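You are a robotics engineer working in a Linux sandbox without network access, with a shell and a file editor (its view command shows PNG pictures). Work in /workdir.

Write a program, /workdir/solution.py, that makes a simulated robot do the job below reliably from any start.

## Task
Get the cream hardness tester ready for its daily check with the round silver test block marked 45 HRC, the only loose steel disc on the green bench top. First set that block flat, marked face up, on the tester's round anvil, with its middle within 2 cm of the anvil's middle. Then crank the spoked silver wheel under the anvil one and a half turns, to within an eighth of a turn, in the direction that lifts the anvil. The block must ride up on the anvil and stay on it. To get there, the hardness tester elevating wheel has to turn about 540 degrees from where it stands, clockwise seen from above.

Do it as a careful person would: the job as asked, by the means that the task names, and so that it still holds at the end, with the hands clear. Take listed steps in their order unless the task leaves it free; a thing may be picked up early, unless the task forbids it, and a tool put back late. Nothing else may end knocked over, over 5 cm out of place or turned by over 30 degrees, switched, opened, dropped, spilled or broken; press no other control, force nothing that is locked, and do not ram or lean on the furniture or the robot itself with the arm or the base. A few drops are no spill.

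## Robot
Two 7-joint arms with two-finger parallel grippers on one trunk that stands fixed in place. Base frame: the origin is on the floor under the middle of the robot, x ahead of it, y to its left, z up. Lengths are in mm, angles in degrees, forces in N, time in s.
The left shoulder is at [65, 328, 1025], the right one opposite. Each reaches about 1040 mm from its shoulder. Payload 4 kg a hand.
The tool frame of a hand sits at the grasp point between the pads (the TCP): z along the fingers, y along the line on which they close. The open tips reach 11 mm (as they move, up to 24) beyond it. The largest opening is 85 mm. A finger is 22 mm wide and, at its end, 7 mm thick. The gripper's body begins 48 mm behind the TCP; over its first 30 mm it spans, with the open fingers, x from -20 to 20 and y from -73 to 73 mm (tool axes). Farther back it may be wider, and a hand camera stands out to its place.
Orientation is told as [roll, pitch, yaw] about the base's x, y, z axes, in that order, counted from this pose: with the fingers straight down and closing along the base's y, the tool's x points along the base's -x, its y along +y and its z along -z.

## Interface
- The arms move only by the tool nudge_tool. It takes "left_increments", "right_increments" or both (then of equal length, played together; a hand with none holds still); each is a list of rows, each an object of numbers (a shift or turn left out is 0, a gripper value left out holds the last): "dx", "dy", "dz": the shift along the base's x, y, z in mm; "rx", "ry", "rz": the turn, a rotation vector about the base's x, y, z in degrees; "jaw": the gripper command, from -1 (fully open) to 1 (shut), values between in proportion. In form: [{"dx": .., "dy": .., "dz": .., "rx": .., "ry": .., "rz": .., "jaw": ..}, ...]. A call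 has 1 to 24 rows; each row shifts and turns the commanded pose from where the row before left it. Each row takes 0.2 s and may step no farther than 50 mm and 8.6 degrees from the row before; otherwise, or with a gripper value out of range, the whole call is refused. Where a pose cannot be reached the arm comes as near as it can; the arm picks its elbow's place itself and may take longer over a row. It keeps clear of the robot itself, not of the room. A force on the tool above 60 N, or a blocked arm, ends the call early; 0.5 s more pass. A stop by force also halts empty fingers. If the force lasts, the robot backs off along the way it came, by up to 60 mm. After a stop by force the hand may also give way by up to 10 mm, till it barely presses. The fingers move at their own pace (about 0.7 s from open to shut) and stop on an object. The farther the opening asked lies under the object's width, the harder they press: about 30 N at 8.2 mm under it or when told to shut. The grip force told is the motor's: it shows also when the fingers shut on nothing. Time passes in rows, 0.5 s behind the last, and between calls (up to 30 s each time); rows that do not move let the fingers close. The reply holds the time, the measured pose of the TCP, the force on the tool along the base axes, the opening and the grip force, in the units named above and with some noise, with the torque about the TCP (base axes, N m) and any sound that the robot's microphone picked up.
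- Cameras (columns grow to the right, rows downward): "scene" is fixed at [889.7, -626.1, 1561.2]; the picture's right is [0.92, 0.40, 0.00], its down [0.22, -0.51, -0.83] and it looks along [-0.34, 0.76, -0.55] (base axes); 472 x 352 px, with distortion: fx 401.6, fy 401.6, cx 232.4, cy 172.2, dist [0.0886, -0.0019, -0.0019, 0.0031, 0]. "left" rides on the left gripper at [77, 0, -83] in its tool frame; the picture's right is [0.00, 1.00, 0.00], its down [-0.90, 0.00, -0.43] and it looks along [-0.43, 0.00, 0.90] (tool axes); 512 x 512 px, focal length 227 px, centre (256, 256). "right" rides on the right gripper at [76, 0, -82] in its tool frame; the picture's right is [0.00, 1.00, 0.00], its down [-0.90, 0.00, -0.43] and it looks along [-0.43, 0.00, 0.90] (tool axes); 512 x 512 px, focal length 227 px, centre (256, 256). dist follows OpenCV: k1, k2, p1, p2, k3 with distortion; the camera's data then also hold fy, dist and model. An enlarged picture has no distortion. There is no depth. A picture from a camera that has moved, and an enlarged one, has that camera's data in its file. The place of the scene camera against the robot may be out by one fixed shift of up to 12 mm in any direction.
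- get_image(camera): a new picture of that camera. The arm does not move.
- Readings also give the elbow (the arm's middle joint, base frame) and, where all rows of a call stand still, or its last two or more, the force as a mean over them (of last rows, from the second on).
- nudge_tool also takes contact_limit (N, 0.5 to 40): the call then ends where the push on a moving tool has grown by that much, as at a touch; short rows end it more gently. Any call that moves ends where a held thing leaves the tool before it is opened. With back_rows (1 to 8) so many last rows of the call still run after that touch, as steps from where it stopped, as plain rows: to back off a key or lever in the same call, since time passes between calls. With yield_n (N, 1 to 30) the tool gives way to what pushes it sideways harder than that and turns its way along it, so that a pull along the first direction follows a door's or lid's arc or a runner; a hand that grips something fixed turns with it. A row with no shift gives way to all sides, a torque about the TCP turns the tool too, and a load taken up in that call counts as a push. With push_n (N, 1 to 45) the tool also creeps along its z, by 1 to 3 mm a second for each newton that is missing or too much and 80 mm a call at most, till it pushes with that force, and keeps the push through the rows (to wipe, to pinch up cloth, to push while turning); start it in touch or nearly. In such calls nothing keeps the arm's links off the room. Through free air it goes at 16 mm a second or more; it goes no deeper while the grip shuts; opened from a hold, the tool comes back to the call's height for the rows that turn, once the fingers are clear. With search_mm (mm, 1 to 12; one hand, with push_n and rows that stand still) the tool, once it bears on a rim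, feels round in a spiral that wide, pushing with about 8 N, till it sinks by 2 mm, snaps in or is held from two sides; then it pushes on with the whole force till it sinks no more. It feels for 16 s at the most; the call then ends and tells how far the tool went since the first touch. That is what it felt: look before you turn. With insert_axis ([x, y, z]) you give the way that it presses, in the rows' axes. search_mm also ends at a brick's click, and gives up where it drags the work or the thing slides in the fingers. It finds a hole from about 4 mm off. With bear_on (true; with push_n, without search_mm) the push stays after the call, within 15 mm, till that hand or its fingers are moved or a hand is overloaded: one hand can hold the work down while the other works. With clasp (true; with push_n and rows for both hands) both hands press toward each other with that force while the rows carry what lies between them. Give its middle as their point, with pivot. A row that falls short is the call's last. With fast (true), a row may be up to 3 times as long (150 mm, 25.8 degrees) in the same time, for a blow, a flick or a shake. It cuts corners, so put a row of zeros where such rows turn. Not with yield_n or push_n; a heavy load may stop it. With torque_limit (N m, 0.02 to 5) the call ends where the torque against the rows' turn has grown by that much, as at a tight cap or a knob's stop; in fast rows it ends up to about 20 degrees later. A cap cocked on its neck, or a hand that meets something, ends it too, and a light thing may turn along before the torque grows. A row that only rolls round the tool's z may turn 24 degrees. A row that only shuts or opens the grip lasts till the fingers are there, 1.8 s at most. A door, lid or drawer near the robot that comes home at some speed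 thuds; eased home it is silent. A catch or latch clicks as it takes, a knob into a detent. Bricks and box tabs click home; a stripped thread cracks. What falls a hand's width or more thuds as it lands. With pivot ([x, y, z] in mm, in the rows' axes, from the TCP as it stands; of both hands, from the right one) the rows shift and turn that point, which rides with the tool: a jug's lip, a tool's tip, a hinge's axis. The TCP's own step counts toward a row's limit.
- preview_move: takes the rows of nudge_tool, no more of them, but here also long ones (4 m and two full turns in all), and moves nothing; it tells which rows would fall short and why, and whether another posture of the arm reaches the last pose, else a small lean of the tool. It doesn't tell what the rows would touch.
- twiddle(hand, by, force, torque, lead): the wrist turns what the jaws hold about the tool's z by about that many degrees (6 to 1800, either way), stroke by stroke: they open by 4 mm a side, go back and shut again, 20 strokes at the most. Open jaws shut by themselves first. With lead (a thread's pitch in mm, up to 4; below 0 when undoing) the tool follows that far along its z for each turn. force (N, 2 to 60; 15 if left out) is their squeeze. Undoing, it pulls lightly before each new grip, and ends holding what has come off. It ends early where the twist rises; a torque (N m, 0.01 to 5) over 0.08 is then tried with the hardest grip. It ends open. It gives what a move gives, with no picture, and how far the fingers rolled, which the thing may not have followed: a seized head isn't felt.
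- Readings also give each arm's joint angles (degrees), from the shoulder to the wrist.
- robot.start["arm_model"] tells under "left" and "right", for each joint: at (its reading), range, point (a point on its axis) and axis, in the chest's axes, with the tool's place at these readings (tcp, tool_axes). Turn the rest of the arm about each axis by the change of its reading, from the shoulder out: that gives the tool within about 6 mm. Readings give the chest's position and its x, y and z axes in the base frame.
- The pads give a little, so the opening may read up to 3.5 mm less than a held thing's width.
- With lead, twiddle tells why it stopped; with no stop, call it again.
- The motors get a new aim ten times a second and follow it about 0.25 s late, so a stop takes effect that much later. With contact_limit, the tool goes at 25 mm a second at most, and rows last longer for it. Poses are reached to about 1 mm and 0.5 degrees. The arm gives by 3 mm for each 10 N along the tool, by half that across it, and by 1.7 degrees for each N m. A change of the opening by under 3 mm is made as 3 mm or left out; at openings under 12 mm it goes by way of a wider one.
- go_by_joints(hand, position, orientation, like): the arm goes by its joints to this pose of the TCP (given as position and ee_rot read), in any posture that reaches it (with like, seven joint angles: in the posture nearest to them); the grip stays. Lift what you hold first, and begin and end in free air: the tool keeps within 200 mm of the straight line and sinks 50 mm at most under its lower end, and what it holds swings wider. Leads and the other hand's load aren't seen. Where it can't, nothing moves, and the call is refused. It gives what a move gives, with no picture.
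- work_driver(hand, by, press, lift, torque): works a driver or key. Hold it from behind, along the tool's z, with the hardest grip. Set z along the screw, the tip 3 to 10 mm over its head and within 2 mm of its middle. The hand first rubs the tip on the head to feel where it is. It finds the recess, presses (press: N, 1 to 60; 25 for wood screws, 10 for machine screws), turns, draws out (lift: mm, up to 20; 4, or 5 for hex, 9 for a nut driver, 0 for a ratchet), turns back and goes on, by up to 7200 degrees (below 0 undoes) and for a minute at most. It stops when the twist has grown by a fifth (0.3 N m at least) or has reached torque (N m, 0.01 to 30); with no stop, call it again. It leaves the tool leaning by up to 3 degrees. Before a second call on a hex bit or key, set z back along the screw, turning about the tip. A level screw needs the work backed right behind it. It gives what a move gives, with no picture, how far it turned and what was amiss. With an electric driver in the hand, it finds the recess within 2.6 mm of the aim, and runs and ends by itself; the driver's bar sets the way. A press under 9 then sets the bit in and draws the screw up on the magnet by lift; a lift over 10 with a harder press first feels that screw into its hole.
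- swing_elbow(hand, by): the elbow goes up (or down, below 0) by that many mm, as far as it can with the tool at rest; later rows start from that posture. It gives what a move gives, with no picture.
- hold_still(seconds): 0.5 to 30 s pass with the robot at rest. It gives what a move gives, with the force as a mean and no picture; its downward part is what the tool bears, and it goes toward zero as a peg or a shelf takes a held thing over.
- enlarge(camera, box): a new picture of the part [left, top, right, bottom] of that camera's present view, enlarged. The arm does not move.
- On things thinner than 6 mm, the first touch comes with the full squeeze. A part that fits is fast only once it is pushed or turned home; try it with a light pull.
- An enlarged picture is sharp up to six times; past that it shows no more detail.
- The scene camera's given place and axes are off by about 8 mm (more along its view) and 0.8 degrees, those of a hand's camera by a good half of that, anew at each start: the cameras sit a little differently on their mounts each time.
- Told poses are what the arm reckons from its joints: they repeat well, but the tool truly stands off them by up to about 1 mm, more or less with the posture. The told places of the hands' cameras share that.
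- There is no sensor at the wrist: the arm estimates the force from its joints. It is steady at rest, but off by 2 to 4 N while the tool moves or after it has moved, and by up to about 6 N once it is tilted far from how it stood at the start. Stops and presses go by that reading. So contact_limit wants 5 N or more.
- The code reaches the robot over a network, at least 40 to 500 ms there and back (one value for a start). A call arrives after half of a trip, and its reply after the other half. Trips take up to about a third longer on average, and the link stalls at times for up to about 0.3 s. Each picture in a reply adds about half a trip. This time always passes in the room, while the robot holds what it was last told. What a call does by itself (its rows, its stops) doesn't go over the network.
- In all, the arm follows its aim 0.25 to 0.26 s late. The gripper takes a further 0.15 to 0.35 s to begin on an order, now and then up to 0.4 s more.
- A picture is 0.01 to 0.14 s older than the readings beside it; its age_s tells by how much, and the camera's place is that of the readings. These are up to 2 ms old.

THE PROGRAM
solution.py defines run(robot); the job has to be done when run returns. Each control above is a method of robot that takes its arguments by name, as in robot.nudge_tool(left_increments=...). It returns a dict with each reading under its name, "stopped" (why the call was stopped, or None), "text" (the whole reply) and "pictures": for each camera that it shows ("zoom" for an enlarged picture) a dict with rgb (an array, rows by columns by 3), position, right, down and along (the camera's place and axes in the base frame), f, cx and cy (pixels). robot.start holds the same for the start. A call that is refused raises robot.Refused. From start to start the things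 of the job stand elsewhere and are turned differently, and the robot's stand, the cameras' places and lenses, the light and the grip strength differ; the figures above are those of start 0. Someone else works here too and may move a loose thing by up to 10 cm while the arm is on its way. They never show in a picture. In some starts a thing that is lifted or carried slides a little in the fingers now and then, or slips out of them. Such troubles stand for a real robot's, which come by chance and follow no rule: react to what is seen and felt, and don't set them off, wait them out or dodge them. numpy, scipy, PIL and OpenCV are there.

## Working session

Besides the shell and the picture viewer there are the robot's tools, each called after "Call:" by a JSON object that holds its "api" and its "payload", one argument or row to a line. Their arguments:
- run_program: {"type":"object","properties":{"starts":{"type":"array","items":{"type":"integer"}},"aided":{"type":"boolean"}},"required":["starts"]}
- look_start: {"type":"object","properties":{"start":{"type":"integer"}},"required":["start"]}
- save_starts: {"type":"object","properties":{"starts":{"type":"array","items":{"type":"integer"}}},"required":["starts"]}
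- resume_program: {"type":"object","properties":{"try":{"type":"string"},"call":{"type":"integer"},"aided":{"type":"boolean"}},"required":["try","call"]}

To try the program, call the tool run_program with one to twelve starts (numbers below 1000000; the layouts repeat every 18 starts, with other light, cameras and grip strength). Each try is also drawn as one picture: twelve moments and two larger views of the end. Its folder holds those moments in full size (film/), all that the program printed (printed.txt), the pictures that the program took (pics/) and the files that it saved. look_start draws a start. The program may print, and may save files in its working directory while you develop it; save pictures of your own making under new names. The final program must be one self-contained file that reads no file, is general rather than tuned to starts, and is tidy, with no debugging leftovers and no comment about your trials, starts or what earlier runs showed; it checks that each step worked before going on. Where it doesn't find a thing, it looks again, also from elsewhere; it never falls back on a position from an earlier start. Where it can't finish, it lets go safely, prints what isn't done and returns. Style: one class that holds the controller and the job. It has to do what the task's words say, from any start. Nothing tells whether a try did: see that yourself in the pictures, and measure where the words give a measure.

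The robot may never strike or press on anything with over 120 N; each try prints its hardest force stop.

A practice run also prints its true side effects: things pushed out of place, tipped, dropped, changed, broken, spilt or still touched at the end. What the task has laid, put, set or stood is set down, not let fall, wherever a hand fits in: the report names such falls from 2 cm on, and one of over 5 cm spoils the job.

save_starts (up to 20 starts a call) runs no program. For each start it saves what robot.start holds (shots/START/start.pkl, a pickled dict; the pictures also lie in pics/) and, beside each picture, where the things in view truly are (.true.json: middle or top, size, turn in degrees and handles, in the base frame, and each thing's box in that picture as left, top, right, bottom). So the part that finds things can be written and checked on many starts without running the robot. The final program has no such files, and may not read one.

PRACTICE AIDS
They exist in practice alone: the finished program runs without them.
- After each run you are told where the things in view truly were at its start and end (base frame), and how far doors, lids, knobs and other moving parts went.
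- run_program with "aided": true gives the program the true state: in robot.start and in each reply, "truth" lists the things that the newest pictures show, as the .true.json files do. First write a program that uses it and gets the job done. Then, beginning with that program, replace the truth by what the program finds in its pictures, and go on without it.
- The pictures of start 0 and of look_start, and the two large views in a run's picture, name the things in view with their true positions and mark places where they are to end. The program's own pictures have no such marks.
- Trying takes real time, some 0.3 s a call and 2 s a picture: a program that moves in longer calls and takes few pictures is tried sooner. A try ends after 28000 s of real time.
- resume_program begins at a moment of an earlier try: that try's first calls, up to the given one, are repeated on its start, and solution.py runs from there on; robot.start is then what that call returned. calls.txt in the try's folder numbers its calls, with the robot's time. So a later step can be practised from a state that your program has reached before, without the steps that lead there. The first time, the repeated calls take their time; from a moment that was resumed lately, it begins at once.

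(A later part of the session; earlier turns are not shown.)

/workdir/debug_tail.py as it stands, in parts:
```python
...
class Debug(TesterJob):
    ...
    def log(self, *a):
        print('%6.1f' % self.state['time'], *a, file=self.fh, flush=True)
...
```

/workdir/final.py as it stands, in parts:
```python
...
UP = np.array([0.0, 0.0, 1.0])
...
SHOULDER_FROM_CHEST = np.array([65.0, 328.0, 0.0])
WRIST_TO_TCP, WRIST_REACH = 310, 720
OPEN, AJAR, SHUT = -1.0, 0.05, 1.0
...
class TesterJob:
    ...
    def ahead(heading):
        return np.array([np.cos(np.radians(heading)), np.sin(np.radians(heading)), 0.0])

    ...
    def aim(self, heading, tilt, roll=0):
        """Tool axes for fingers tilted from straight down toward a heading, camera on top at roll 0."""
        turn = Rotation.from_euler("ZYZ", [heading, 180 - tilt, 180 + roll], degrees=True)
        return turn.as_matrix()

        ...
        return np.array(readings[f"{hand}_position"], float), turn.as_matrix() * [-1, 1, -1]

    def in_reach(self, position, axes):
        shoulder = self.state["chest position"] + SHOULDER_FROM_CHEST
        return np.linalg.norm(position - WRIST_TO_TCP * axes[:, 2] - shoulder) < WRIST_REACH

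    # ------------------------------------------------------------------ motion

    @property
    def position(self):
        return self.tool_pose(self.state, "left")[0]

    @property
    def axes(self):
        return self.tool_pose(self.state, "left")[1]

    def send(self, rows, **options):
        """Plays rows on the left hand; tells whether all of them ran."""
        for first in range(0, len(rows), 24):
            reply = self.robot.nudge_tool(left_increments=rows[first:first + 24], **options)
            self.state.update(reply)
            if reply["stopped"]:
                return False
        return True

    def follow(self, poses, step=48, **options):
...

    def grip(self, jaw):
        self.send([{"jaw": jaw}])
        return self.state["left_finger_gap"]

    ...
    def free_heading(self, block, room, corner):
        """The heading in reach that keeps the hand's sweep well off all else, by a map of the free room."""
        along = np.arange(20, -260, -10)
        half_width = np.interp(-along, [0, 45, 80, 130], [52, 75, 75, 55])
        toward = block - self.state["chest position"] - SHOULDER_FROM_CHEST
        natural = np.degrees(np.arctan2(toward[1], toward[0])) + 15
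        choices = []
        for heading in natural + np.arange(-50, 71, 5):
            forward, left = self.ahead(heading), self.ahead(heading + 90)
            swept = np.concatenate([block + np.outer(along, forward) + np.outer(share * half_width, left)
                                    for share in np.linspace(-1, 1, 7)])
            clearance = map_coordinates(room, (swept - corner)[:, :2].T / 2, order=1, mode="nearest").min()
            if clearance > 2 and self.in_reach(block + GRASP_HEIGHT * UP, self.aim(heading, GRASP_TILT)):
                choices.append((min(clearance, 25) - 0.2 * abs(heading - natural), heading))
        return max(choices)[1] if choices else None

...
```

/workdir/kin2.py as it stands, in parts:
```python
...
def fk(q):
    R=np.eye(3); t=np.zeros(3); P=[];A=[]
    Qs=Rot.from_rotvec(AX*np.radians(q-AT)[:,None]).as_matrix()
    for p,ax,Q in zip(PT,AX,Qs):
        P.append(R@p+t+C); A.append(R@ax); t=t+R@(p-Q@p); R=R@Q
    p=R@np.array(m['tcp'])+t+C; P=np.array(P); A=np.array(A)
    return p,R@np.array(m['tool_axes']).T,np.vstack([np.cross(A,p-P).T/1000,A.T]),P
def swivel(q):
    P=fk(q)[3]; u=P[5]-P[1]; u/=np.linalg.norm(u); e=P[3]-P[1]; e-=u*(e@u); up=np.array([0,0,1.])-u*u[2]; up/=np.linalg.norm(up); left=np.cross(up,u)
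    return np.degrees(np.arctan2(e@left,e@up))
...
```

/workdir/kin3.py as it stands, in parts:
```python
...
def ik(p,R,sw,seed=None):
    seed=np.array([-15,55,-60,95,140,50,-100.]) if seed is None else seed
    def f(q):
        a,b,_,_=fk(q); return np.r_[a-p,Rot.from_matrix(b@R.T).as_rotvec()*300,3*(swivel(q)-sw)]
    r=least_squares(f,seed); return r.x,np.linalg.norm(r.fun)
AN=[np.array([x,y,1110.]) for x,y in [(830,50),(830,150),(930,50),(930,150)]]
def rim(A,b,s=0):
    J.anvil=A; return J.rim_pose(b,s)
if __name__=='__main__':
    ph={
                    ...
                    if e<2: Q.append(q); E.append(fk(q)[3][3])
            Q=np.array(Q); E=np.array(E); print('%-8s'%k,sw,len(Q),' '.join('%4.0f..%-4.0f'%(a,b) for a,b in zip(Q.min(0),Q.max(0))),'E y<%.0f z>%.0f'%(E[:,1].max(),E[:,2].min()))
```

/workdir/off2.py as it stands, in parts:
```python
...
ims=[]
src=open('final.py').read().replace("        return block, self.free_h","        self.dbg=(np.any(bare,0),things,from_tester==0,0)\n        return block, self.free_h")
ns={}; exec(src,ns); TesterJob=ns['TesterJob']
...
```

```bash
cd /workdir && python3 - <<'E'
s=open('final.py').read()
def rep(a,b):
    global s
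    assert s.count(a)==1,(s.count(a),a)
    s=s.replace(a,b)
rep('''    def in_reach(self, position, axes):
        shoulder = self.state["chest position"] + SHOULDER_FROM_CHEST
        return np.linalg.norm(position - WRIST_TO_TCP * axes[:, 2] - shoulder) < WRIST_REACH
''','''    @property
    def shoulder(self):
        return self.state["chest position"] + SHOULDER_FROM_CHEST

    def shoulder_to_wrist(self, position, axes):
        return position - WRIST_TO_TCP * axes[:, 2] - self.shoulder

    def in_reach(self, position, axes):
        return WRIST_NEAREST < np.linalg.norm(self.shoulder_to_wrist(position, axes)) < WRIST_FARTHEST
''')
rep("WRIST_TO_TCP, WRIST_REACH = 310, 720","WRIST_TO_TCP, WRIST_NEAREST, WRIST_FARTHEST = 310, 270, 720")
rep('''    def grip(self, jaw):''','''    def set_elbow(self, angle):
        """Leans the left elbow outward from upright, so that wrist and shoulder stay well bent."""
        line = self.shoulder_to_wrist(self.position, self.axes)
        line /= np.linalg.norm(line)
        offset = self.state["left_elbow"] - self.shoulder
        offset -= line * (offset @ line)
        rise = np.linalg.norm(offset) * np.cos(np.radians(angle)) * np.hypot(*line[:2]) - offset[2]
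        if abs(rise) > 12:
            self.state.update(self.robot.swing_elbow(hand="left", by=float(rise)))

    def grip(self, jaw):''')
rep('toward = block - self.state["chest position"] - SHOULDER_FROM_CHEST','toward = block - self.shoulder')
open('final.py','w').write(s)
E
cat > sim.py <<'E'
from kin3 import *
class Arm:
    def __init__(s,q): s.q=np.array(q,float); s.log={}; s.phase=''
    def rec(s):
        p,R,Jm,P=fk(s.q); sv=np.linalg.svd(Jm*np.array([3,3,3,1,1,1])[:,None],compute_uv=False)[-1]
        lim=np.minimum(s.q-LO,HI-s.q); sing=min(np.hypot(s.q[5],abs(s.q[4])-90),np.hypot(s.q[1],abs(s.q[2])-90))
        s.log.setdefault(s.phase,[]).append(np.r_[s.q,swivel(s.q),sing,lim.min(),P[3]])
    def go(s,p,R,phase=None,n=None):
        if phase: s.phase=phase
        p0,R0,_,_=fk(s.q); n=n or int(max(np.linalg.norm(p-p0)/25,np.degrees(Rot.from_matrix(R@R0.T).magnitude())/5))+1
        for q in line(s.q,p,R,n): s.q=q; s.rec()
    def elbow(s,sw):
        p,R,_,_=fk(s.q)
        for t in np.linspace(swivel(s.q),sw,4)[1:]: s.q=ik(p,R,t,s.q)[0]; s.rec()
def report(logs):
    for k in logs[0]:
        Q=np.concatenate([l[k] for l in logs if k in l]); print('%-8s'%k,' '.join('%4.0f..%-4.0f'%(a,b) for a,b in zip(Q.min(0)[:8],Q.max(0)[:8])),'sing %.0f lim %.0f Ey<%.0f Ez>%.0f'%(Q[:,8].min(),Q[:,9].min(),Q[:,11].max(),Q[:,12].min()))
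LOOK=lambda A:(A+[-360,-50,90],aim(-10,60))
if __name__=='__main__':
  for sw,b0,b1 in[(60,-25,45),(75,-25,45),(85,-20,48),(75,-20,46)]:
    logs=[]
    for A in AN:
        a=Arm(ik(*LOOK(A),45)[0]); a.go(*rim(A,0,100),'to rim'); a.elbow(sw)
        for first in(28,b0,b0+10,b0):
            a.phase='back'
            for b in np.linspace(b1,first,10)[(first==28)*9:]: a.go(*rim(A,b,70))
            a.go(*rim(A,first),'stroke')
            for b in np.linspace(first,b1,14): a.go(*rim(A,b))
            a.go(*rim(A,b1,70),'out'); a.elbow(sw+5)
        logs.append(a.log)
    print(sw,b0,b1); report(logs)
E
python3 sim.py
```

```text
60 -25 45
to rim    -33..4      31..62   -117..-56    95..123    88..131    61..91    -92..-14    43..60   sing 33 lim 22 Ey<457 Ez>1226
back      -56..75     29..84    -90..104    52..125   -66..212   -25..108   -69..113  -100..75   sing 13 lim -37 Ey<649 Ez>1063
stroke    -48..71     34..84    -87..103    41..113   -78..206   -37..106   -61..141  -100..82   sing 11 lim -31 Ey<611 Ez>1064
out       -56..-21    49..77    -86..-23    69..101     7..212   -38..28    -53..143    19..81   sing 11 lim -37 Ey<649 Ez>1125
75 -25 45
to rim    -33..4      31..72   -117..-56    95..123    88..135    61..103   -92..-6     43..75   sing 33 lim 14 Ey<462 Ez>1164
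back      -57..73     26..83    -96..101    48..125  -104..315   -96..110  -188..148   -96..84   sing 8 lim -140 Ey<673 Ez>1071
stroke    -48..69     32..85   -100..101    37..113  -128..313   -93..108  -183..188   -95..97   sing 17 lim -138 Ey<638 Ez>1066
out       -57..18     48..86   -101..69     69..101  -122..257   -32..91    -87..204   -59..98   sing 15 lim -82 Ey<680 Ez>1063
85 -20 48
to rim    -33..4      31..78   -117..-56    95..123    88..141    61..109   -92..1      43..85   sing 33 lim 8 Ey<464 Ez>1120
back      -57..73     25..84   -104..91     61..125  -110..141   -43..110   -17..148   -82..96   sing 2 lim 7 Ey<679 Ez>1077
stroke    -47..70     31..90   -110..90     50..113  -111..137   -32..108   -15..154   -82..108  sing 11 lim 9 Ey<639 Ez>1034
out       -56..-28    71..91   -110..-74    64..98     21..94     24..50     80..144    68..109  sing 26 lim 31 Ey<680 Ez>1026
75 -20 46
to rim    -33..4      31..72   -117..-56    95..123    88..135    61..103   -92..-6     43..75   sing 33 lim 14 Ey<462 Ez>1164
back      -57..74     26..77    -96..94     64..125   -95..136   -50..108   -19..143   -85..84   sing 11 lim 9 Ey<673 Ez>1111
stroke    -48..70     32..86   -102..93     53..113  -128..136   -48..106   -17..190   -86..99   sing 7 lim -15 Ey<638 Ez>1062
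out       -57..17     48..86   -102..68     67..100  -121..92     15..91     72..204   -58..99   sing 17 lim -29 Ey<681 Ez>1058
```

```bash
cd /workdir && cat > sim2.py <<'E'
from sim import *
for b0,b1 in[(-25,45),(-25,25),(-10,55)]:
  for sw in(0,30,60,90,110,130):
    logs=[]
    for A in AN:
        a=Arm(ik(*LOOK(A),45)[0]); a.go(*rim(A,10,100),'to rim'); a.elbow((45+sw)/2); a.elbow(sw); a.log={}; a.phase='all'
        for b in np.linspace(10,b0,6): a.go(*rim(A,b,70))
        a.go(*rim(A,b0))
        for b in np.linspace(b0,b1,14): a.go(*rim(A,b))
        a.go(*rim(A,b1,70))
        for b in np.linspace(b1,10,6): a.go(*rim(A,b,70))
        logs.append(a.log)
    print('%3d %3d %3d'%(b0,b1,sw),[round(l['all'][-1][7]) for l in logs],end=' '); report(logs)
E
python3 sim2.py
```

```text
-25  45   0 [4, 4, -53, -58] all       -57..73     24..82    -89..100    39..127    48..252   -90..62   -122..16    -94..80   sing 11 lim -77 Ey<673 Ez>1076
-25  45  30 [37, 36, 47, 42] all       -54..34     36..68    -69..-35    38..125    98..173   -27..88    -43..0      27..55   sing 47 lim 2 Ey<624 Ez>1184
-25  45  60 [70, 70, -17, 2] all       -54..43     34..78    -89..28     37..125   -10..136   -23..104   -28..125   -17..81   sing 7 lim 13 Ey<641 Ez>1120
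-25  45  90 [84, 81, 86, 84] all       -56..26     73..89   -108..-88    37..125    78..146    32..119   -16..109    81..105  sing 34 lim -2 Ey<681 Ez>1035
-25  45 110 [104, 102, 106, 105] all       -50..27     86..99   -122..-103   37..125    91..163    52..127    -3..108    99..121  sing 53 lim -10 Ey<658 Ez>964
-25  45 130 [125, 123, 127, 125] all       -40..30     91..110  -141..-117   38..125   104..182    65..131    13..109   116..143  sing 68 lim -14 Ey<600 Ez>883
-25  25   0 [2, 4, -57, -59] all       -21..73     24..82    -26..100    39..127    48..211   -71..62   -122..13    -94..15   sing 11 lim -36 Ey<411 Ez>1076
-25  25  30 [32, 33, 36, 36] all       -43..34     36..68    -63..-35    38..125    98..163     8..88    -43..-3     27..43   sing 47 lim 12 Ey<538 Ez>1184
-25  25  60 [59, 60, 62, 64] all       -48..27     57..74    -82..-63    37..125   116..139    21..104   -28..24     57..65   sing 36 lim 13 Ey<606 Ez>1145
-25  25  90 [87, 86, 89, 89] all       -47..26     76..83   -102..-88    37..125   121..146    44..119   -16..46     82..93   sing 54 lim -2 Ey<641 Ez>1082
-25  25 110 [106, 105, 108, 107] all       -41..27     86..95   -117..-103   37..125   127..163    58..127    -3..57     99..114  sing 69 lim -10 Ey<617 Ez>990
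-25  25 130 [127, 125, 128, 127] all       -32..30     91..108  -134..-117   38..125   134..182    71..131    13..68    116..136  sing 84 lim -14 Ey<556 Ez>900
-10  55   0 [1, 4, -47, 10] all       -56..66     24..85   -101..69     46..127    46..252   -85..42   -110..17    -56..97   sing 13 lim -77 Ey<677 Ez>1064
-10  55  30 [38, 36, 51, 43] all       -54..21     36..67    -68..-37    47..125   106..176   -48..75    -43..4      27..59   sing 44 lim -1 Ey<630 Ez>1190
-10  55  60 [-7, 76, -16, -4] all       -55..43     28..87   -105..26     46..125   -30..136   -43..95    -27..138   -16..103  sing 11 lim 20 Ey<654 Ez>1052
-10  55  90 [80, 78, 82, 81] all       -56..9      70..91   -115..-91    46..125    65..145    28..113   -12..135    78..114  sing 31 lim 4 Ey<680 Ez>1021
-10  55 110 [102, 100, 104, 103] all       -50..12     86..100  -128..-106   47..125    78..159    52..122     2..133   100..128  sing 53 lim -5 Ey<661 Ez>959
-10  55 130 [123, 122, 125, 124] all       -40..17     97..110  -144..-120   47..125    92..177    64..128    20..131   119..146  sing 67 lim -11 Ey<602 Ez>887
```

```bash
cd /workdir && cat > sim3.py <<'E'
from sim import *
for sw in(25,32,40):
    logs=[]
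    for A in AN:
        a=Arm(ik(*LOOK(A),40)[0]); a.go(*rim(A,0,100),'to rim'); b=0; a.phase='all'
        for first in(28,-25,5,-25):
            for x in np.linspace(b,first,8): a.go(*rim(A,x,70))
            a.elbow(sw); a.go(*rim(A,first))
            for b in np.linspace(first,45,14): a.go(*rim(A,b))
            a.go(*rim(A,45,70))
        a.phase='home'; a.go(*rim(A,10,120)); a.go(*LOOK(A))
        logs.append(a.log)
    print(sw); report(logs)
for sw,ph in[(35,0),(45,0)]:
  logs=[]
  for A in AN:
    a=Arm(ik(np.array([500,100,1200.]),aim(-10,60),sw)[0]); print(a.q.round()) if A is AN[0] else 0
    for i,(h,t,r,d,z) in enumerate([(-20,82,0,250,20),(5,75,90,180,60),(30,82,0,250,20)]):
        a.go(A-d*ahead(h)+z*UP,aim(h,t,r),'cal%d'%i); a.elbow(sw)
    a.go(*LOOK(A),'look'); a.elbow(sw); q0=a.q.copy()
    for x,y in[(-185,-150),(-114,-200),(-185,-300),(-190,0),(-150,100),(-280,-200),(-60,-330),(-250,0)]:
        K=A+[x,y,-238]; nat=np.degrees(np.arctan2(K[1]-328,K[0]-65))+15; J.state={'chest position':[0,0,1025]}
        hs=[h for h in nat+np.array([0,5,-5,10,-10,15,-15,20,-20,25,-25,30,-30,35,-35]) if J.in_reach(K,aim(h,68)) and J.in_reach(K-100*ahead(h)+50*UP,aim(h,68))]
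        if not hs: print('none',A,x,y); continue
        h=hs[0]; R=aim(h,68); a.q=q0.copy()
        a.go(K-110*ahead(h)+100*UP,R,'pre'); a.elbow(sw); a.go(K-75*ahead(h)+20*UP,R,'pick'); a.go(K,R); R=aim(ph,68)
        a.go(A-190*ahead(ph)-193*UP,R,'low'); a.go(A-190*ahead(ph)+39*UP,R,'rise'); a.go(A+22*UP,R,'place'); a.go(A+26*UP-93*ahead(ph),R); a.go(*LOOK(A),'look2')
    logs.append(a.log)
  print(sw,ph); report(logs)
E
python3 sim3.py
```

```text
25
to rim    -37..5      28..50   -116..-53    95..123    87..127    59..83    -92..-24    40..45   sing 29 lim 22 Ey<456 Ez>1296
all       -56..72     27..81    -90..97     38..123    61..343   -78..88   -216..-3    -91..85   sing 28 lim -168 Ey<660 Ez>1087
home      -54..1     -14..58    -95..-48    83..131    37..340   -55..70   -263..-11   -19..54   sing 16 lim -165 Ey<618 Ez>1252
32
to rim    -37..5      28..50   -116..-53    95..123    87..127    59..83    -92..-24    40..45   sing 29 lim 22 Ey<456 Ez>1296
all       -56..58     29..74    -81..44     38..123    55..220   -29..93    -84..4     -30..74   sing 18 lim -45 Ey<647 Ez>1143
home      -55..-4     17..56   -122..-53    84..131    78..173   -16..81    -94..-1     23..54   sing 18 lim 2 Ey<615 Ez>1262
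40
to rim    -37..5      28..50   -116..-53    95..123    87..127    59..83    -92..-24    40..45   sing 29 lim 22 Ey<456 Ez>1296
all       -55..32     35..73    -78..-27    38..123    94..185   -30..97    -45..24     20..65   sing 27 lim -10 Ey<632 Ez>1157
home      -54..-1     26..62   -119..-49    84..131    84..159   -18..95    -96..15     37..70   sing 28 lim 14 Ey<612 Ez>1230
[ -41.   24. -113.  111.   84.   66.  -88.]
none [ 930.   50. 1110.] -60 -330
35 0
cal0      -61..-28    26..63   -114..-62   114..135    90..184    37..65   -150..-90    35..74   sing 31 lim -9 Ey<640 Ez>1220
cal1      -57..34     11..42    -75..7      82..134   101..182    23..79   -148..-13    -3..35   sing 29 lim -7 Ey<493 Ez>1342
cal2       -8..47     33..68    -69..-37    37..109   108..130    64..121  -119..-19    35..54   sing 39 lim -4 Ey<372 Ez>1185
look      -50..44     11..59   -120..-39    49..114    77..112    43..107  -120..-79    14..36   sing 12 lim 10 Ey<455 Ez>1243
pre       -42..30     12..66   -115..-40    74..137    85..137    47..98   -158..-86    15..53   sing 14 lim 8 Ey<450 Ez>1200
pick      -11..34     46..79    -52..-37    42..137   105..149    34..101  -166..-99    34..38   sing 48 lim 8 Ey<406 Ez>1107
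low       -10..33     50..76    -48..-36    50..127   128..148    36..89   -156..-105   29..39   sing 53 lim 18 Ey<398 Ez>1127
rise      -15..17     16..57    -62..-39    85..125   101..141    39..81   -146..-98    14..39   sing 37 lim 20 Ey<378 Ez>1256
place     -14..13     19..60    -61..-37    42..108    93..111    35..66   -112..-67    16..48   sing 35 lim 37 Ey<380 Ez>1239
look2     -33..9     -15..46    -80..-39    71..114    36..109    22..65   -107..-55   -20..39   sing 18 lim 31 Ey<381 Ez>1319
[ -34.   30. -114.  111.   88.   75.  -89.]
none [ 930.   50. 1110.] -60 -330
45 0
cal0      -61..-32    33..69   -116..-72   114..135    94..174    37..73   -136..-87    45..82   sing 39 lim 1 Ey<650 Ez>1182
cal1      -59..21     12..47    -83..-11    81..134   105..172    26..86   -134..-10     6..45   sing 27 lim 3 Ey<535 Ez>1318
cal2      -11..44     40..71    -79..-47    37..109   116..140    71..127  -116..-15    45..64   sing 41 lim -10 Ey<391 Ez>1167
look      -34..41     30..62   -120..-50    49..114    87..122    65..114  -117..-83    43..53   sing 32 lim 3 Ey<458 Ez>1226
pre       -34..26     23..69   -116..-51    74..137    89..139    52..108  -158..-86    30..59   sing 23 lim 8 Ey<457 Ez>1180
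pick      -16..32     53..82    -61..-47    42..137   106..151    37..109  -162..-94    43..48   sing 55 lim 8 Ey<439 Ez>1091
low       -14..30     54..79    -57..-47    49..127   132..150    40..96   -150..-100   38..48   sing 59 lim 18 Ey<431 Ez>1109
rise      -22..10     22..62    -75..-50    85..125   106..143    48..87   -140..-95    24..48   sing 32 lim 20 Ey<413 Ez>1225
place     -20..10     25..63    -73..-52    42..108   102..116    41..74   -109..-66    26..57   sing 36 lim 37 Ey<414 Ez>1222
look2     -59..4     -15..51   -124..-48    71..114    36..113    22..78   -103..-55   -20..50   sing 12 lim 31 Ey<444 Ez>1294
```

```bash
cd /workdir && cat > sim4.py <<'E'
from sim import *
import sys
def job(sw,ph,LOOK,nat0):
  logs=[]
  for A in AN:
    a=Arm(ik(np.array([500,100,1200.]),aim(-10,60),sw)[0]); print(a.q.round()) if A is AN[0] else 0
    for i,(h,t,r,d,z) in enumerate([(22,82,0,250,20),(0,75,90,180,60),(-25,82,0,250,20)]):
        a.go(A-d*ahead(h)+z*UP,aim(h,t,r),'cal%d'%i); a.elbow(sw)
    a.go(*LOOK(A),'look'); a.elbow(sw); q0=a.q.copy()
    for x,y in[(-185,-150),(-114,-200),(-185,-300),(-190,0),(-150,100),(-280,-200),(-250,0)]:
        K=A+[x,y,-238]; nat=np.degrees(np.arctan2(K[1]-328,K[0]-65))+nat0; J.state={'chest position':[0,0,1025]}
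        hs=[h for h in nat+np.array([0,5,-5,10,-10,15,-15,20,-20,25,-25,30,-30,35,-35]) if J.in_reach(K,aim(h,68)) and J.in_reach(K-100*ahead(h)+50*UP,aim(h,68))]
        if not hs: print('none',A,x,y); continue
        h=hs[0]; R=aim(h,68); a.q=q0.copy()
        a.go(K-110*ahead(h)+100*UP,R,'pre'); a.elbow(sw); a.go(K-75*ahead(h)+20*UP,R,'pick'); a.go(K,R); q1=a.q.copy()
        a.go(K-93*ahead(h)+49*UP,R,'slip'); a.elbow(sw); a.go(*LOOK(A)); a.q=q1; R=aim(ph,68)
        a.go(A-190*ahead(ph)-193*UP,R,'low'); a.go(A-190*ahead(ph)+39*UP,R,'rise'); a.go(A+22*UP,R,'place'); a.go(A+26*UP-93*ahead(ph),R); a.elbow(sw); a.go(*LOOK(A),'look2')
    a.elbow(sw); a.go(*rim(A,10,100),'to rim'); a.elbow(90); b=10; a.phase='rim'
    for first in(28,-20,5,-20):
        for x in np.linspace(b,first,8): a.go(*rim(A,x,70))
        a.go(*rim(A,first))
        for b in np.linspace(first,42,14): a.go(*rim(A,b))
        a.go(*rim(A,42,70)); a.elbow(90)
    a.phase='home'; a.go(*rim(A,10,130)); a.elbow(sw); a.go(*LOOK(A))
    logs.append(a.log)
  print(sw,ph); report(logs)
L=lambda A:(A+[-320,-60,50],aim(-10,62))
job(55,-5,L,8); job(65,-8,L,5)
E
python3 sim4.py
```

```text
[ -28.   36. -116.  111.   92.   84.  -90.]
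55 -5
cal0      -24..36     31..63   -108..-53    64..112    95..133    83..120  -123..-94    40..55   sing 31 lim -3 Ey<436 Ez>1221
cal1      -23..31     30..62    -91..-58    66..114   116..132    53..119  -113..-6     35..55   sing 34 lim -2 Ey<453 Ez>1227
cal2      -68..-5     45..87   -123..-77    89..132   123..178    27..87   -130..-10    55..113  sing 46 lim -3 Ey<688 Ez>1052
look      -89..3       2..46   -131..-46    96..133    81..171    22..91   -138..-89    -0..55   sing 15 lim 4 Ey<575 Ez>1323
pre       -29..19     37..69   -106..-64    92..137   101..145    55..117  -156..-92    46..65   sing 37 lim -0 Ey<517 Ez>1180
pick      -27..21     59..79    -70..-55    66..137   109..159    43..117  -158..-101   51..58   sing 63 lim -0 Ey<506 Ez>1108
slip      -30..20     27..77   -110..-57    71..137    94..158    45..118  -158..-90    38..58   sing 30 lim -1 Ey<505 Ez>1121
low       -23..19     58..78    -64..-55    70..130   138..158    46..100  -144..-103   45..58   sing 68 lim 15 Ey<493 Ez>1116
rise      -33..1      24..67    -88..-57    90..128   111..149    45..88   -133..-90    29..57   sing 29 lim 17 Ey<470 Ez>1195
place     -31..5      27..65    -85..-61    46..110   107..121    41..74   -106..-61    31..66   sing 33 lim 35 Ey<469 Ez>1211
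look2     -30..1      28..52   -109..-70    75..117    95..118    50..91   -101..-82    39..55   sing 31 lim 26 Ey<466 Ez>1286
to rim    -32..0      40..81   -108..-61    96..128   101..141    48..100   -96..13     45..90   sing 42 lim 17 Ey<543 Ez>1100
rim       -57..20     62..89   -106..-69    49..125    65..141    14..113   -21..106    59..103  sing 15 lim 4 Ey<680 Ez>1041
home      -56..3      41..79   -111..-72    88..133    81..137    15..100   -98..82     55..89   sing 19 lim 12 Ey<673 Ez>1109
[ -23.   42. -119.  111.   96.   94.  -90.]
65 -8
cal0      -19..35     38..67   -112..-59    64..112    99..142    93..127  -121..-93    47..65   sing 39 lim -10 Ey<432 Ez>1193
cal1      -23..30     38..66    -97..-68    66..114   119..141    60..125  -107..-1     44..65   sing 38 lim -8 Ey<461 Ez>1199
cal2      -67..-5     53..93   -130..-86    89..132   127..163    29..95   -113..-5     65..124  sing 53 lim 12 Ey<685 Ez>1006
look      -66..3       3..53   -113..-70    96..133    81..157    31..100  -120..-87     2..65   sing 18 lim 12 Ey<612 Ez>1281
pre       -34..20     44..75   -110..-72    93..137   104..148    56..127  -154..-89    54..75   sing 45 lim -10 Ey<558 Ez>1141
pick      -33..19     66..83    -77..-61    66..137   110..162    42..127  -153..-93    59..68   sing 68 lim -10 Ey<549 Ez>1079
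slip      -32..19     37..82   -116..-63    72..136    99..161    45..127  -154..-87    52..71   sing 39 lim -10 Ey<547 Ez>1090
low       -28..15     62..83    -72..-61    70..131   140..161    45..106  -139..-95    52..67   sing 69 lim 11 Ey<529 Ez>1085
rise      -39..-6     30..72    -98..-64    92..130   115..152    46..90   -126..-85    37..67   sing 31 lim 15 Ey<516 Ez>1158
place     -36..2      32..67    -95..-67    47..111   109..126    41..78   -102..-57    39..74   sing 34 lim 34 Ey<512 Ez>1194
look2     -29..3      34..57   -113..-80    76..117    98..122    53..100  -100..-76    49..65   sing 38 lim 17 Ey<496 Ez>1257
to rim    -32..2      46..81   -112..-68    96..128   104..141    52..100   -94..13     52..90   sing 49 lim 17 Ey<544 Ez>1100
rim       -57..20     62..89   -106..-69    49..125    65..141    14..113   -21..106    59..103  sing 15 lim 4 Ey<680 Ez>1041
home      -56..7      49..79   -116..-76    88..133    81..137    15..112   -96..82     63..89   sing 19 lim 5 Ey<673 Ez>1109
```

```bash
cd /workdir && ls && cat -n final.py | sed -n 1,330p
```

```text
debug_tail.py
dump.py
exp1.py
final.py
jj.sh
kin.py
kin2.py
kin3.py
lg.sh
lib.txt
mont.py
off1.py
off2.py
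offv.py
offw.py
pblock.py
pdev.py
pdev2.py
pfit.py
pics
runs
shots
sim.py
sim2.py
sim3.py
sim4.py
solution.py
start0
view
     1	"""Readies a hardness tester: sets the test block on the anvil, then cranks the anvil up.
     2	
     3	The left hand does the work. The right hand is parked where its camera sees the bench and the wheel.
     4	Lengths are in mm and angles in degrees, in the robot's base frame. A heading is the level direction in
     5	which the fingers point; a bearing is a place on the wheel, clockwise from its front as seen from above.
     6	"""
     7	import cv2
     8	import numpy as np
     9	from scipy.ndimage import distance_transform_edt, map_coordinates
    10	from scipy.optimize import least_squares
    11	from scipy.spatial.transform import Rotation
    12	
    13	UP = np.array([0.0, 0.0, 1.0])
    14	LEVEL = np.array([1.0, 1.0, 0.0])
    15	
    16	# Round parts as (radius, height) profiles. The tester's heights count from the top of its anvil.
    17	BLOCK = [(26, 0), (28, 2), (28, 34), (26, 36)]
    18	ANVIL = [(60.5, 0), (61.7, -1.2), (61.7, -17.8), (60.5, -19)]
    19	RIM = [(98, -108.5), (106.1, -111.9), (109.5, -120), (106.1, -128.1), (98, -131.5)]
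    20	HANDLE = [(7.5, -102), (12, -50)]
    21	POST = [(17.6, -85), (17.6, -30)]
    22	INDENTER = [(5, 65), (5, 110)]
    23	HOLDER = [(21.8, 122), (21.8, 160)]
    24	BLOCK_HEIGHT = 36
    25	RIM_RADIUS, RIM_HEIGHT = 98, -120
    26	BENCH_HEIGHT, ANVIL_RISE = -260, 10.5
    27	FOOT_FRONT, FOOT_HALF_WIDTH = 115, 110
    28	
    29	# The robot.
    30	SHOULDER_FROM_CHEST = np.array([65.0, 328.0, 0.0])
    31	WRIST_TO_TCP, WRIST_NEAREST, WRIST_FARTHEST = 310, 270, 720
    32	OPEN, AJAR, SHUT = -1.0, 0.05, 1.0
    33	
    34	# Close views of the tester, as heading, tilt, roll, distance and height; three good ones are needed.
    35	TESTER_VIEWS = [(30, 82, 0, 250, 20), (0, 75, 90, 180, 60), (-30, 82, 0, 250, 20),
    36	                (-5, 65, 0, 230, 80), (20, 75, 60, 230, 40)]
    37	
    38	# The block is held with the fingers nearly level, so that the hand fits under the tester's head.
    39	GRASP_TILT, GRASP_HEIGHT, PLACE_HEADING = 68, 22, -15
    40	CLEAR_OF_WHEEL, CLEAR_OF_INDENTER = 190, 42
    41	CENTRED, ATTEMPTS = 10, 25
    42	
    43	# The wheel is turned in strokes, with the rim pinched from above and below.
    44	TURN, TURN_TOLERANCE, STROKES = 540, 10, 25
    45	FIRST_BEARING, LAST_BEARING = -25, 45
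    46	RIM_TILT, RIM_STANDOFF = 63, 70
    47	
    48	
    49	class TesterJob:
    50	    """Controller, vision and job. A step that cannot be done raises RuntimeError."""
    51	
    52	    def __init__(self, robot):
    53	        self.robot = robot
    54	        self.state = dict(robot.start)
    55	        self.mount = {"left": np.zeros(6), "right": np.zeros(6)}
    56	        self.anvil = None
    57	
    58	    # ---------------------------------------------------------------- geometry
    59	
    60	    @staticmethod
    61	    def ahead(heading):
    62	        return np.array([np.cos(np.radians(heading)), np.sin(np.radians(heading)), 0.0])
    63	
    64	    def outward(self, bearing):
    65	        return -self.ahead(-bearing)
    66	
    67	    def aim(self, heading, tilt, roll=0):
    68	        """Tool axes for fingers tilted from straight down toward a heading, camera on top at roll 0."""
    69	        turn = Rotation.from_euler("ZYZ", [heading, 180 - tilt, 180 + roll], degrees=True)
    70	        return turn.as_matrix()
    71	
    72	    @staticmethod
    73	    def tool_pose(readings, hand):
    74	        turn = Rotation.from_euler("xyz", readings[f"{hand}_ee_rot"], degrees=True)
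    75	        return np.array(readings[f"{hand}_position"], float), turn.as_matrix() * [-1, 1, -1]
    76	
    77	    @property
    78	    def shoulder(self):
    79	        return self.state["chest position"] + SHOULDER_FROM_CHEST
    80	
    81	    def shoulder_to_wrist(self, position, axes):
    82	        return position - WRIST_TO_TCP * axes[:, 2] - self.shoulder
    83	
    84	    def in_reach(self, position, axes):
    85	        return WRIST_NEAREST < np.linalg.norm(self.shoulder_to_wrist(position, axes)) < WRIST_FARTHEST
    86	
    87	    # ------------------------------------------------------------------ motion
    88	
    89	    @property
    90	    def position(self):
    91	        return self.tool_pose(self.state, "left")[0]
    92	
    93	    @property
    94	    def axes(self):
    95	        return self.tool_pose(self.state, "left")[1]
    96	
    97	    def send(self, rows, **options):
    98	        """Plays rows on the left hand; tells whether all of them ran."""
    99	        for first in range(0, len(rows), 24):
   100	            reply = self.robot.nudge_tool(left_increments=rows[first:first + 24], **options)
   101	            self.state.update(reply)
   102	            if reply["stopped"]:
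   103	                return False
   104	        return True
   105	
   106	    def follow(self, poses, step=48, **options):
   107	        """Eases the left hand through (position, axes) poses; tells whether it got to the last."""
   108	        position, axes, rows = self.position, self.axes, []
   109	        for next_position, next_axes in poses:
   110	            shift = next_position - position
   111	            turn = Rotation.from_matrix(next_axes @ axes.T).as_rotvec(degrees=True)
   112	            count = int(np.pi / 2 * max(np.linalg.norm(shift) / step, np.linalg.norm(turn) / 8)) + 1
   113	            for share in -np.diff(np.cos(np.linspace(0, np.pi, count + 1))) / 2:
   114	                rows.append(dict(zip(("dx", "dy", "dz", "rx", "ry", "rz"), (share * np.r_[shift, turn]).tolist())))
   115	            position, axes = next_position, next_axes
   116	        return self.send(rows, **options) and np.linalg.norm(self.position - position) < 8
   117	
   118	    def move(self, position, axes=None, **options):
   119	        return self.follow([(position, self.axes if axes is None else axes)], **options)
   120	
   121	    def travel(self, position, axes):
   122	        """A move through free air, which has to arrive."""
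   123	        if not (self.move(position, axes) or self.move(position, axes, contact_limit=15)):
   124	            raise RuntimeError("the left hand could not get where it had to go")
   125	
   126	    def swing(self, hand, position, axes, like):
   127	        orientation = Rotation.from_matrix(axes * [-1, 1, -1]).as_euler("xyz", degrees=True)
   128	        self.state.update(self.robot.go_by_joints(
   129	            hand=hand, position=position, orientation=orientation.tolist(), like=like))
   130	        if np.linalg.norm(self.tool_pose(self.state, hand)[0] - position) > 20:
   131	            raise RuntimeError(f"the {hand} arm did not get to its viewing place")
   132	
   133	    def set_elbow(self, angle):
   134	        """Leans the left elbow outward from upright, so that wrist and shoulder stay well bent."""
   135	        line = self.shoulder_to_wrist(self.position, self.axes)
   136	        line /= np.linalg.norm(line)
   137	        offset = self.state["left_elbow"] - self.shoulder
   138	        offset -= line * (offset @ line)
   139	        rise = np.linalg.norm(offset) * np.cos(np.radians(angle)) * np.hypot(*line[:2]) - offset[2]
   140	        if abs(rise) > 12:
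   141	            self.state.update(self.robot.swing_elbow(hand="left", by=float(rise)))
   142	
   143	    def grip(self, jaw):
   144	        self.send([{"jaw": jaw}])
   145	        return self.state["left_finger_gap"]
   146	
   147	    def holds_block(self):
   148	        return 49 < self.state["left_finger_gap"] < 60 and self.state["left_grasp_force"] > 8
   149	
   150	    def touch_down(self, depth, step):
   151	        """Lowers the held block till it stands on something; tells whether it does."""
   152	        rows = [{"dz": -step}] * int(np.ceil(depth / step))
   153	        return not self.send(rows, contact_limit=6) and "left the tool" not in self.state["stopped"]
   154	
   155	    def let_go(self, jaw=OPEN):
   156	        """Opens the hand and backs it away, after setting down a block that still hangs in it."""
   157	        if self.holds_block():
   158	            self.touch_down(self.position[2] - self.anvil[2] - BENCH_HEIGHT, 2)
   159	        self.grip(jaw)
   160	        self.move(self.position - 100 * self.axes[:, 2] * LEVEL + 4 * UP, step=25)
   161	
   162	    # ---------------------------------------------------------------- pictures
   163	
   164	    @staticmethod
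   165	    def remounted(view, error):
   166	        """The view with its camera shifted and turned, in the camera's own axes."""
   167	        turn = Rotation.from_rotvec(error[3:], degrees=True).as_matrix()
   168	        return dict(view, position=view["position"] + view["axes"] @ error[:3], axes=view["axes"] @ turn)
   169	
   170	    def look(self, hand, point=None, radius=None):
   171	        """A new picture from a hand's camera; with a point, enlarged to that radius round it."""
   172	        if point is None:
   173	            picture = self.robot.get_image(camera=hand)["pictures"][hand]
   174	        else:
   175	            picture = self.robot.enlarge(camera=hand, box=self.box(hand, point, radius))["pictures"]["zoom"]
   176	        tone = np.log(picture["rgb"].astype(np.float32) + 12)
   177	        smooth = cv2.GaussianBlur(tone, (0, 0), 1.2)
   178	        gx, gy = cv2.Sobel(smooth, -1, 1, 0) / 8, cv2.Sobel(smooth, -1, 0, 1) / 8
   179	        view = {
   180	            "position": np.array(picture["position"], float),
   181	            "axes": np.column_stack([picture["right"], picture["down"], picture["along"]]),
   182	            "f": picture["f"],
   183	            "centre": np.array([picture["cx"], picture["cy"]]) - 0.5,
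   184	            "tone": cv2.GaussianBlur(tone, (0, 0), 0.7),
   185	            "tensor": np.stack([(gx * gx).mean(-1), (gx * gy).mean(-1), (gy * gy).mean(-1)], -1),
   186	        }
   187	        return self.remounted(view, self.mount[hand])
   188	
   189	    def box(self, hand, point, radius):
   190	        """The square of a hand camera's present picture that shows a ball round the point."""
   191	        start_position, start_axes = self.tool_pose(self.robot.start, hand)
   192	        position, axes = self.tool_pose(self.state, hand)
   193	        camera = self.robot.start["pictures"][hand]
   194	        ray = start_axes @ axes.T @ (point - position) + start_position - camera["position"]
   195	        depth = max(ray @ camera["along"], 1.0)
   196	        size = camera["rgb"].shape[0]
   197	        half = np.clip(camera["f"] * radius / depth, size / 12, size / 2)
   198	        u = np.clip(camera["cx"] + camera["f"] * (ray @ camera["right"]) / depth, half, size - half)
   199	        v = np.clip(camera["cy"] + camera["f"] * (ray @ camera["down"]) / depth, half, size - half)
   200	        return [int(round(edge)) for edge in (u - half, v - half, u + half, v + half)]
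   201	
   202	    @staticmethod
   203	    def project(view, points):
   204	        rays = (points - view["position"]) @ view["axes"]
   205	        return view["centre"] + view["f"] * rays[..., :2] / np.maximum(rays[..., 2:], 1.0)
   206	
   207	    @staticmethod
   208	    def level_grid(corner, size, step):
   209	        xs, ys = np.meshgrid(np.arange(0, size[0], step), np.arange(0, size[1], step), indexing="ij")
   210	        return corner + np.stack([xs, ys, np.zeros_like(xs)], -1)
   211	
   212	    def from_above(self, view, grid):
   213	        """The picture laid onto a level grid, and the cells that it shows."""
   214	        pixels = self.project(view, grid).astype(np.float32)
   215	        shown = ((pixels > 1) & (pixels < np.array(view["tone"].shape[1::-1]) - 2)).all(-1)
   216	        return cv2.remap(view["tone"], pixels, None, cv2.INTER_LINEAR, borderMode=cv2.BORDER_REPLICATE), shown
   217	
   218	    def circles(self, view, grid, radii):
   219	        """For each cell of a level grid, how well edges run round it at these radii (1 at best)."""
   220	        image, shown = self.from_above(view, grid)
   221	        gx, gy = cv2.Sobel(image, -1, 0, 1) / 8, cv2.Sobel(image, -1, 1, 0) / 8
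   222	        weight = shown / ((gx * gx + gy * gy).sum(-1) + 0.0012)
   223	        radii = np.array(radii) / (grid[1, 0, 0] - grid[0, 0, 0])
   224	        reach = int(radii.max()) + 3
   225	        x, y = np.mgrid[-reach:reach + 1, -reach:reach + 1]
   226	        ring = sum(np.exp(-0.5 * ((np.hypot(x, y) - radius) / 0.8) ** 2) for radius in radii)
   227	        double = 2 * np.arctan2(y, x)
   228	        parts = (gx * gx - gy * gy, np.cos(double)), (2 * gx * gy, np.sin(double))
   229	        return sum(cv2.filter2D(part.sum(-1) * weight, -1, ring * wave / ring.sum(), borderType=cv2.BORDER_CONSTANT)
   230	                   for part, wave in parts)
   231	
   232	    def like_colour(self, view, grid, sample):
   233	        """The cells of a level grid that have the colour which prevails in the sample cells."""
   234	        image, shown = self.from_above(view, grid)
   235	        hue = cv2.GaussianBlur(image[..., [1]] - image[..., [0, 2]], (0, 0), 1.0)
   236	        if not (sample & shown).any():
   237	            return np.zeros_like(shown)
   238	        return shown & (np.linalg.norm(hue - np.median(hue[sample & shown], 0), axis=-1) < 0.13)
   239	
   240	    # ------------------------------------------------------------- edge models
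   241	    # A model is a pair of arrays: points from a thing's origin, and the edge's direction at each.
   242	
   243	    @staticmethod
   244	    def ring(radius, height, count):
   245	        angles = np.linspace(0, 2 * np.pi, count, endpoint=False)
   246	        spokes = np.stack([np.cos(angles), np.sin(angles), np.zeros(count)], -1)
   247	        return radius * spokes + height * UP, np.cross(UP, spokes)
   248	
   249	    def outline(self, view, origin, profile, count):
   250	        """The silhouette of an upright round part."""
   251	        points = np.concatenate([self.ring(radius, height, 96)[0] for radius, height in profile])
   252	        pixels = self.project(view, origin + points)
   253	        first = cv2.convexHull(pixels.astype(np.float32), returnPoints=False)[:, 0]
   254	        second = np.roll(first, -1)
   255	        lengths = np.linalg.norm(pixels[second] - pixels[first], axis=1)
   256	        ends = np.cumsum(lengths)
   257	        along = (np.arange(count) + 0.5) / count * ends[-1]
   258	        side = np.searchsorted(ends, along)
   259	        chords = points[second[side]] - points[first[side]]
   260	        samples = points[second[side]] - chords * ((ends[side] - along) / lengths[side])[:, None]
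   261	        return samples, chords / np.linalg.norm(chords, axis=1, keepdims=True)
   262	
   263	    @staticmethod
   264	    def flanks(view, origin, profile, count):
   265	        """The left and right edges of a slender upright part."""
   266	        across = np.cross(UP, view["position"] - origin)
   267	        across /= np.linalg.norm(across)
   268	        radii, heights = np.linspace(*profile, count).T
   269	        points = np.outer(np.r_[radii, -radii], across) + np.outer(np.r_[heights, heights], UP)
   270	        return points, np.tile(UP, (2 * count, 1))
   271	
   272	    @staticmethod
   273	    def joined(*models):
   274	        return tuple(np.concatenate(part) for part in zip(*models))
   275	
   276	    def tester_model(self, view, origin):
   277	        shafts = [self.flanks(view, origin, profile, 8) for profile in (POST, INDENTER, HOLDER)]
   278	        return self.joined(self.outline(view, origin, ANVIL, 70), self.outline(view, origin, RIM, 100), *shafts)
   279	
   280	    def block_model(self, view, origin):
   281	        return self.joined(self.outline(view, origin, BLOCK, 60), self.ring(*BLOCK[-1], 48))
   282	
   283	    def wheel_model(self, view, origin, bearing):
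   284	        """The three spokes, and the handle that stands at the end of the one at this bearing."""
   285	        foot = RIM_RADIUS * self.outward(bearing)
   286	        points, directions = self.flanks(view, origin + foot, HANDLE, 20)
   287	        parts = [(points + foot, directions)]
   288	        for spoke in map(self.outward, bearing + np.array([0, 120, 240])):
   289	            middle = np.outer(np.linspace(32, 80, 10), spoke) + RIM_HEIGHT * UP
   290	            across = np.cross(spoke, view["position"] - origin - middle[5])
   291	            across /= np.linalg.norm(across)
   292	            parts += [(middle + offset * across, np.tile(spoke, (10, 1))) for offset in (-7, 7)]
   293	        return self.joined(*parts)
   294	
   295	    def normals(self, view, points, directions):
   296	        along = self.project(view, points + directions) - self.project(view, points)
   297	        return along[:, ::-1] * [1, -1] / (np.linalg.norm(along, axis=1, keepdims=True) + 1e-9)
   298	
   299	    @staticmethod
   300	    def energy_across(tensor, normals):
   301	        nx, ny = normals[..., 0], normals[..., 1]
   302	        return tensor[..., 0] * nx * nx + 2 * tensor[..., 1] * nx * ny + tensor[..., 2] * ny * ny
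   303	
   304	    def match(self, view, model, origins):
   305	        """For each origin, the share of the model's edges that the picture bears out."""
   306	        points, directions = model
   307	        normals = self.normals(view, origins.mean(0) + points, directions)
   308	        pixels = np.rint(self.project(view, origins[:, None] + points)).astype(int)
   309	        inside = np.clip(pixels, 0, np.array(view["tensor"].shape[1::-1]) - 1)
   310	        tensor = view["tensor"][inside[..., 1], inside[..., 0]]
   311	        total = tensor[..., 0] + tensor[..., 2]
   312	        strength = np.maximum(4 * self.energy_across(tensor, normals) - 3 * total, 0) / (total + 0.00015)
   313	        return (strength * (inside == pixels).all(-1)).mean(1)
   314	
   315	    def locate(self, views, make_model, guess, span, step):
   316	        """The place within a span of the guess where a model fits the views best, and its score."""
   317	        for span, step in (np.array(span), step), (np.minimum(span, 1.5 * step), step / 3):
   318	            offsets = np.meshgrid(*[np.arange(-reach, reach + 0.01, step) for reach in span])
   319	            origins = guess + np.stack(offsets, -1).reshape(-1, 3)
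   320	            scores = np.mean([self.match(view, make_model(view, guess), origins) for view in views], 0)
   321	            guess = origins[scores.argmax()]
   322	        return guess, scores.max()
   323	
   324	    def trace(self, view, origin):
   325	        """Points of the tester's model, with the pixel and normal of the sharpest edge near each."""
   326	        points, directions = self.tester_model(view, origin)
   327	        pixels, normals = self.project(view, origin + points), self.normals(view, origin + points, directions)
   328	        reach = 2.5 * view["f"] / np.linalg.norm(origin - view["position"])
   329	        across = np.arange(-reach, reach, 0.25)
   330	        lines = pixels[:, None] + across[:, None] * normals[:, None]
```

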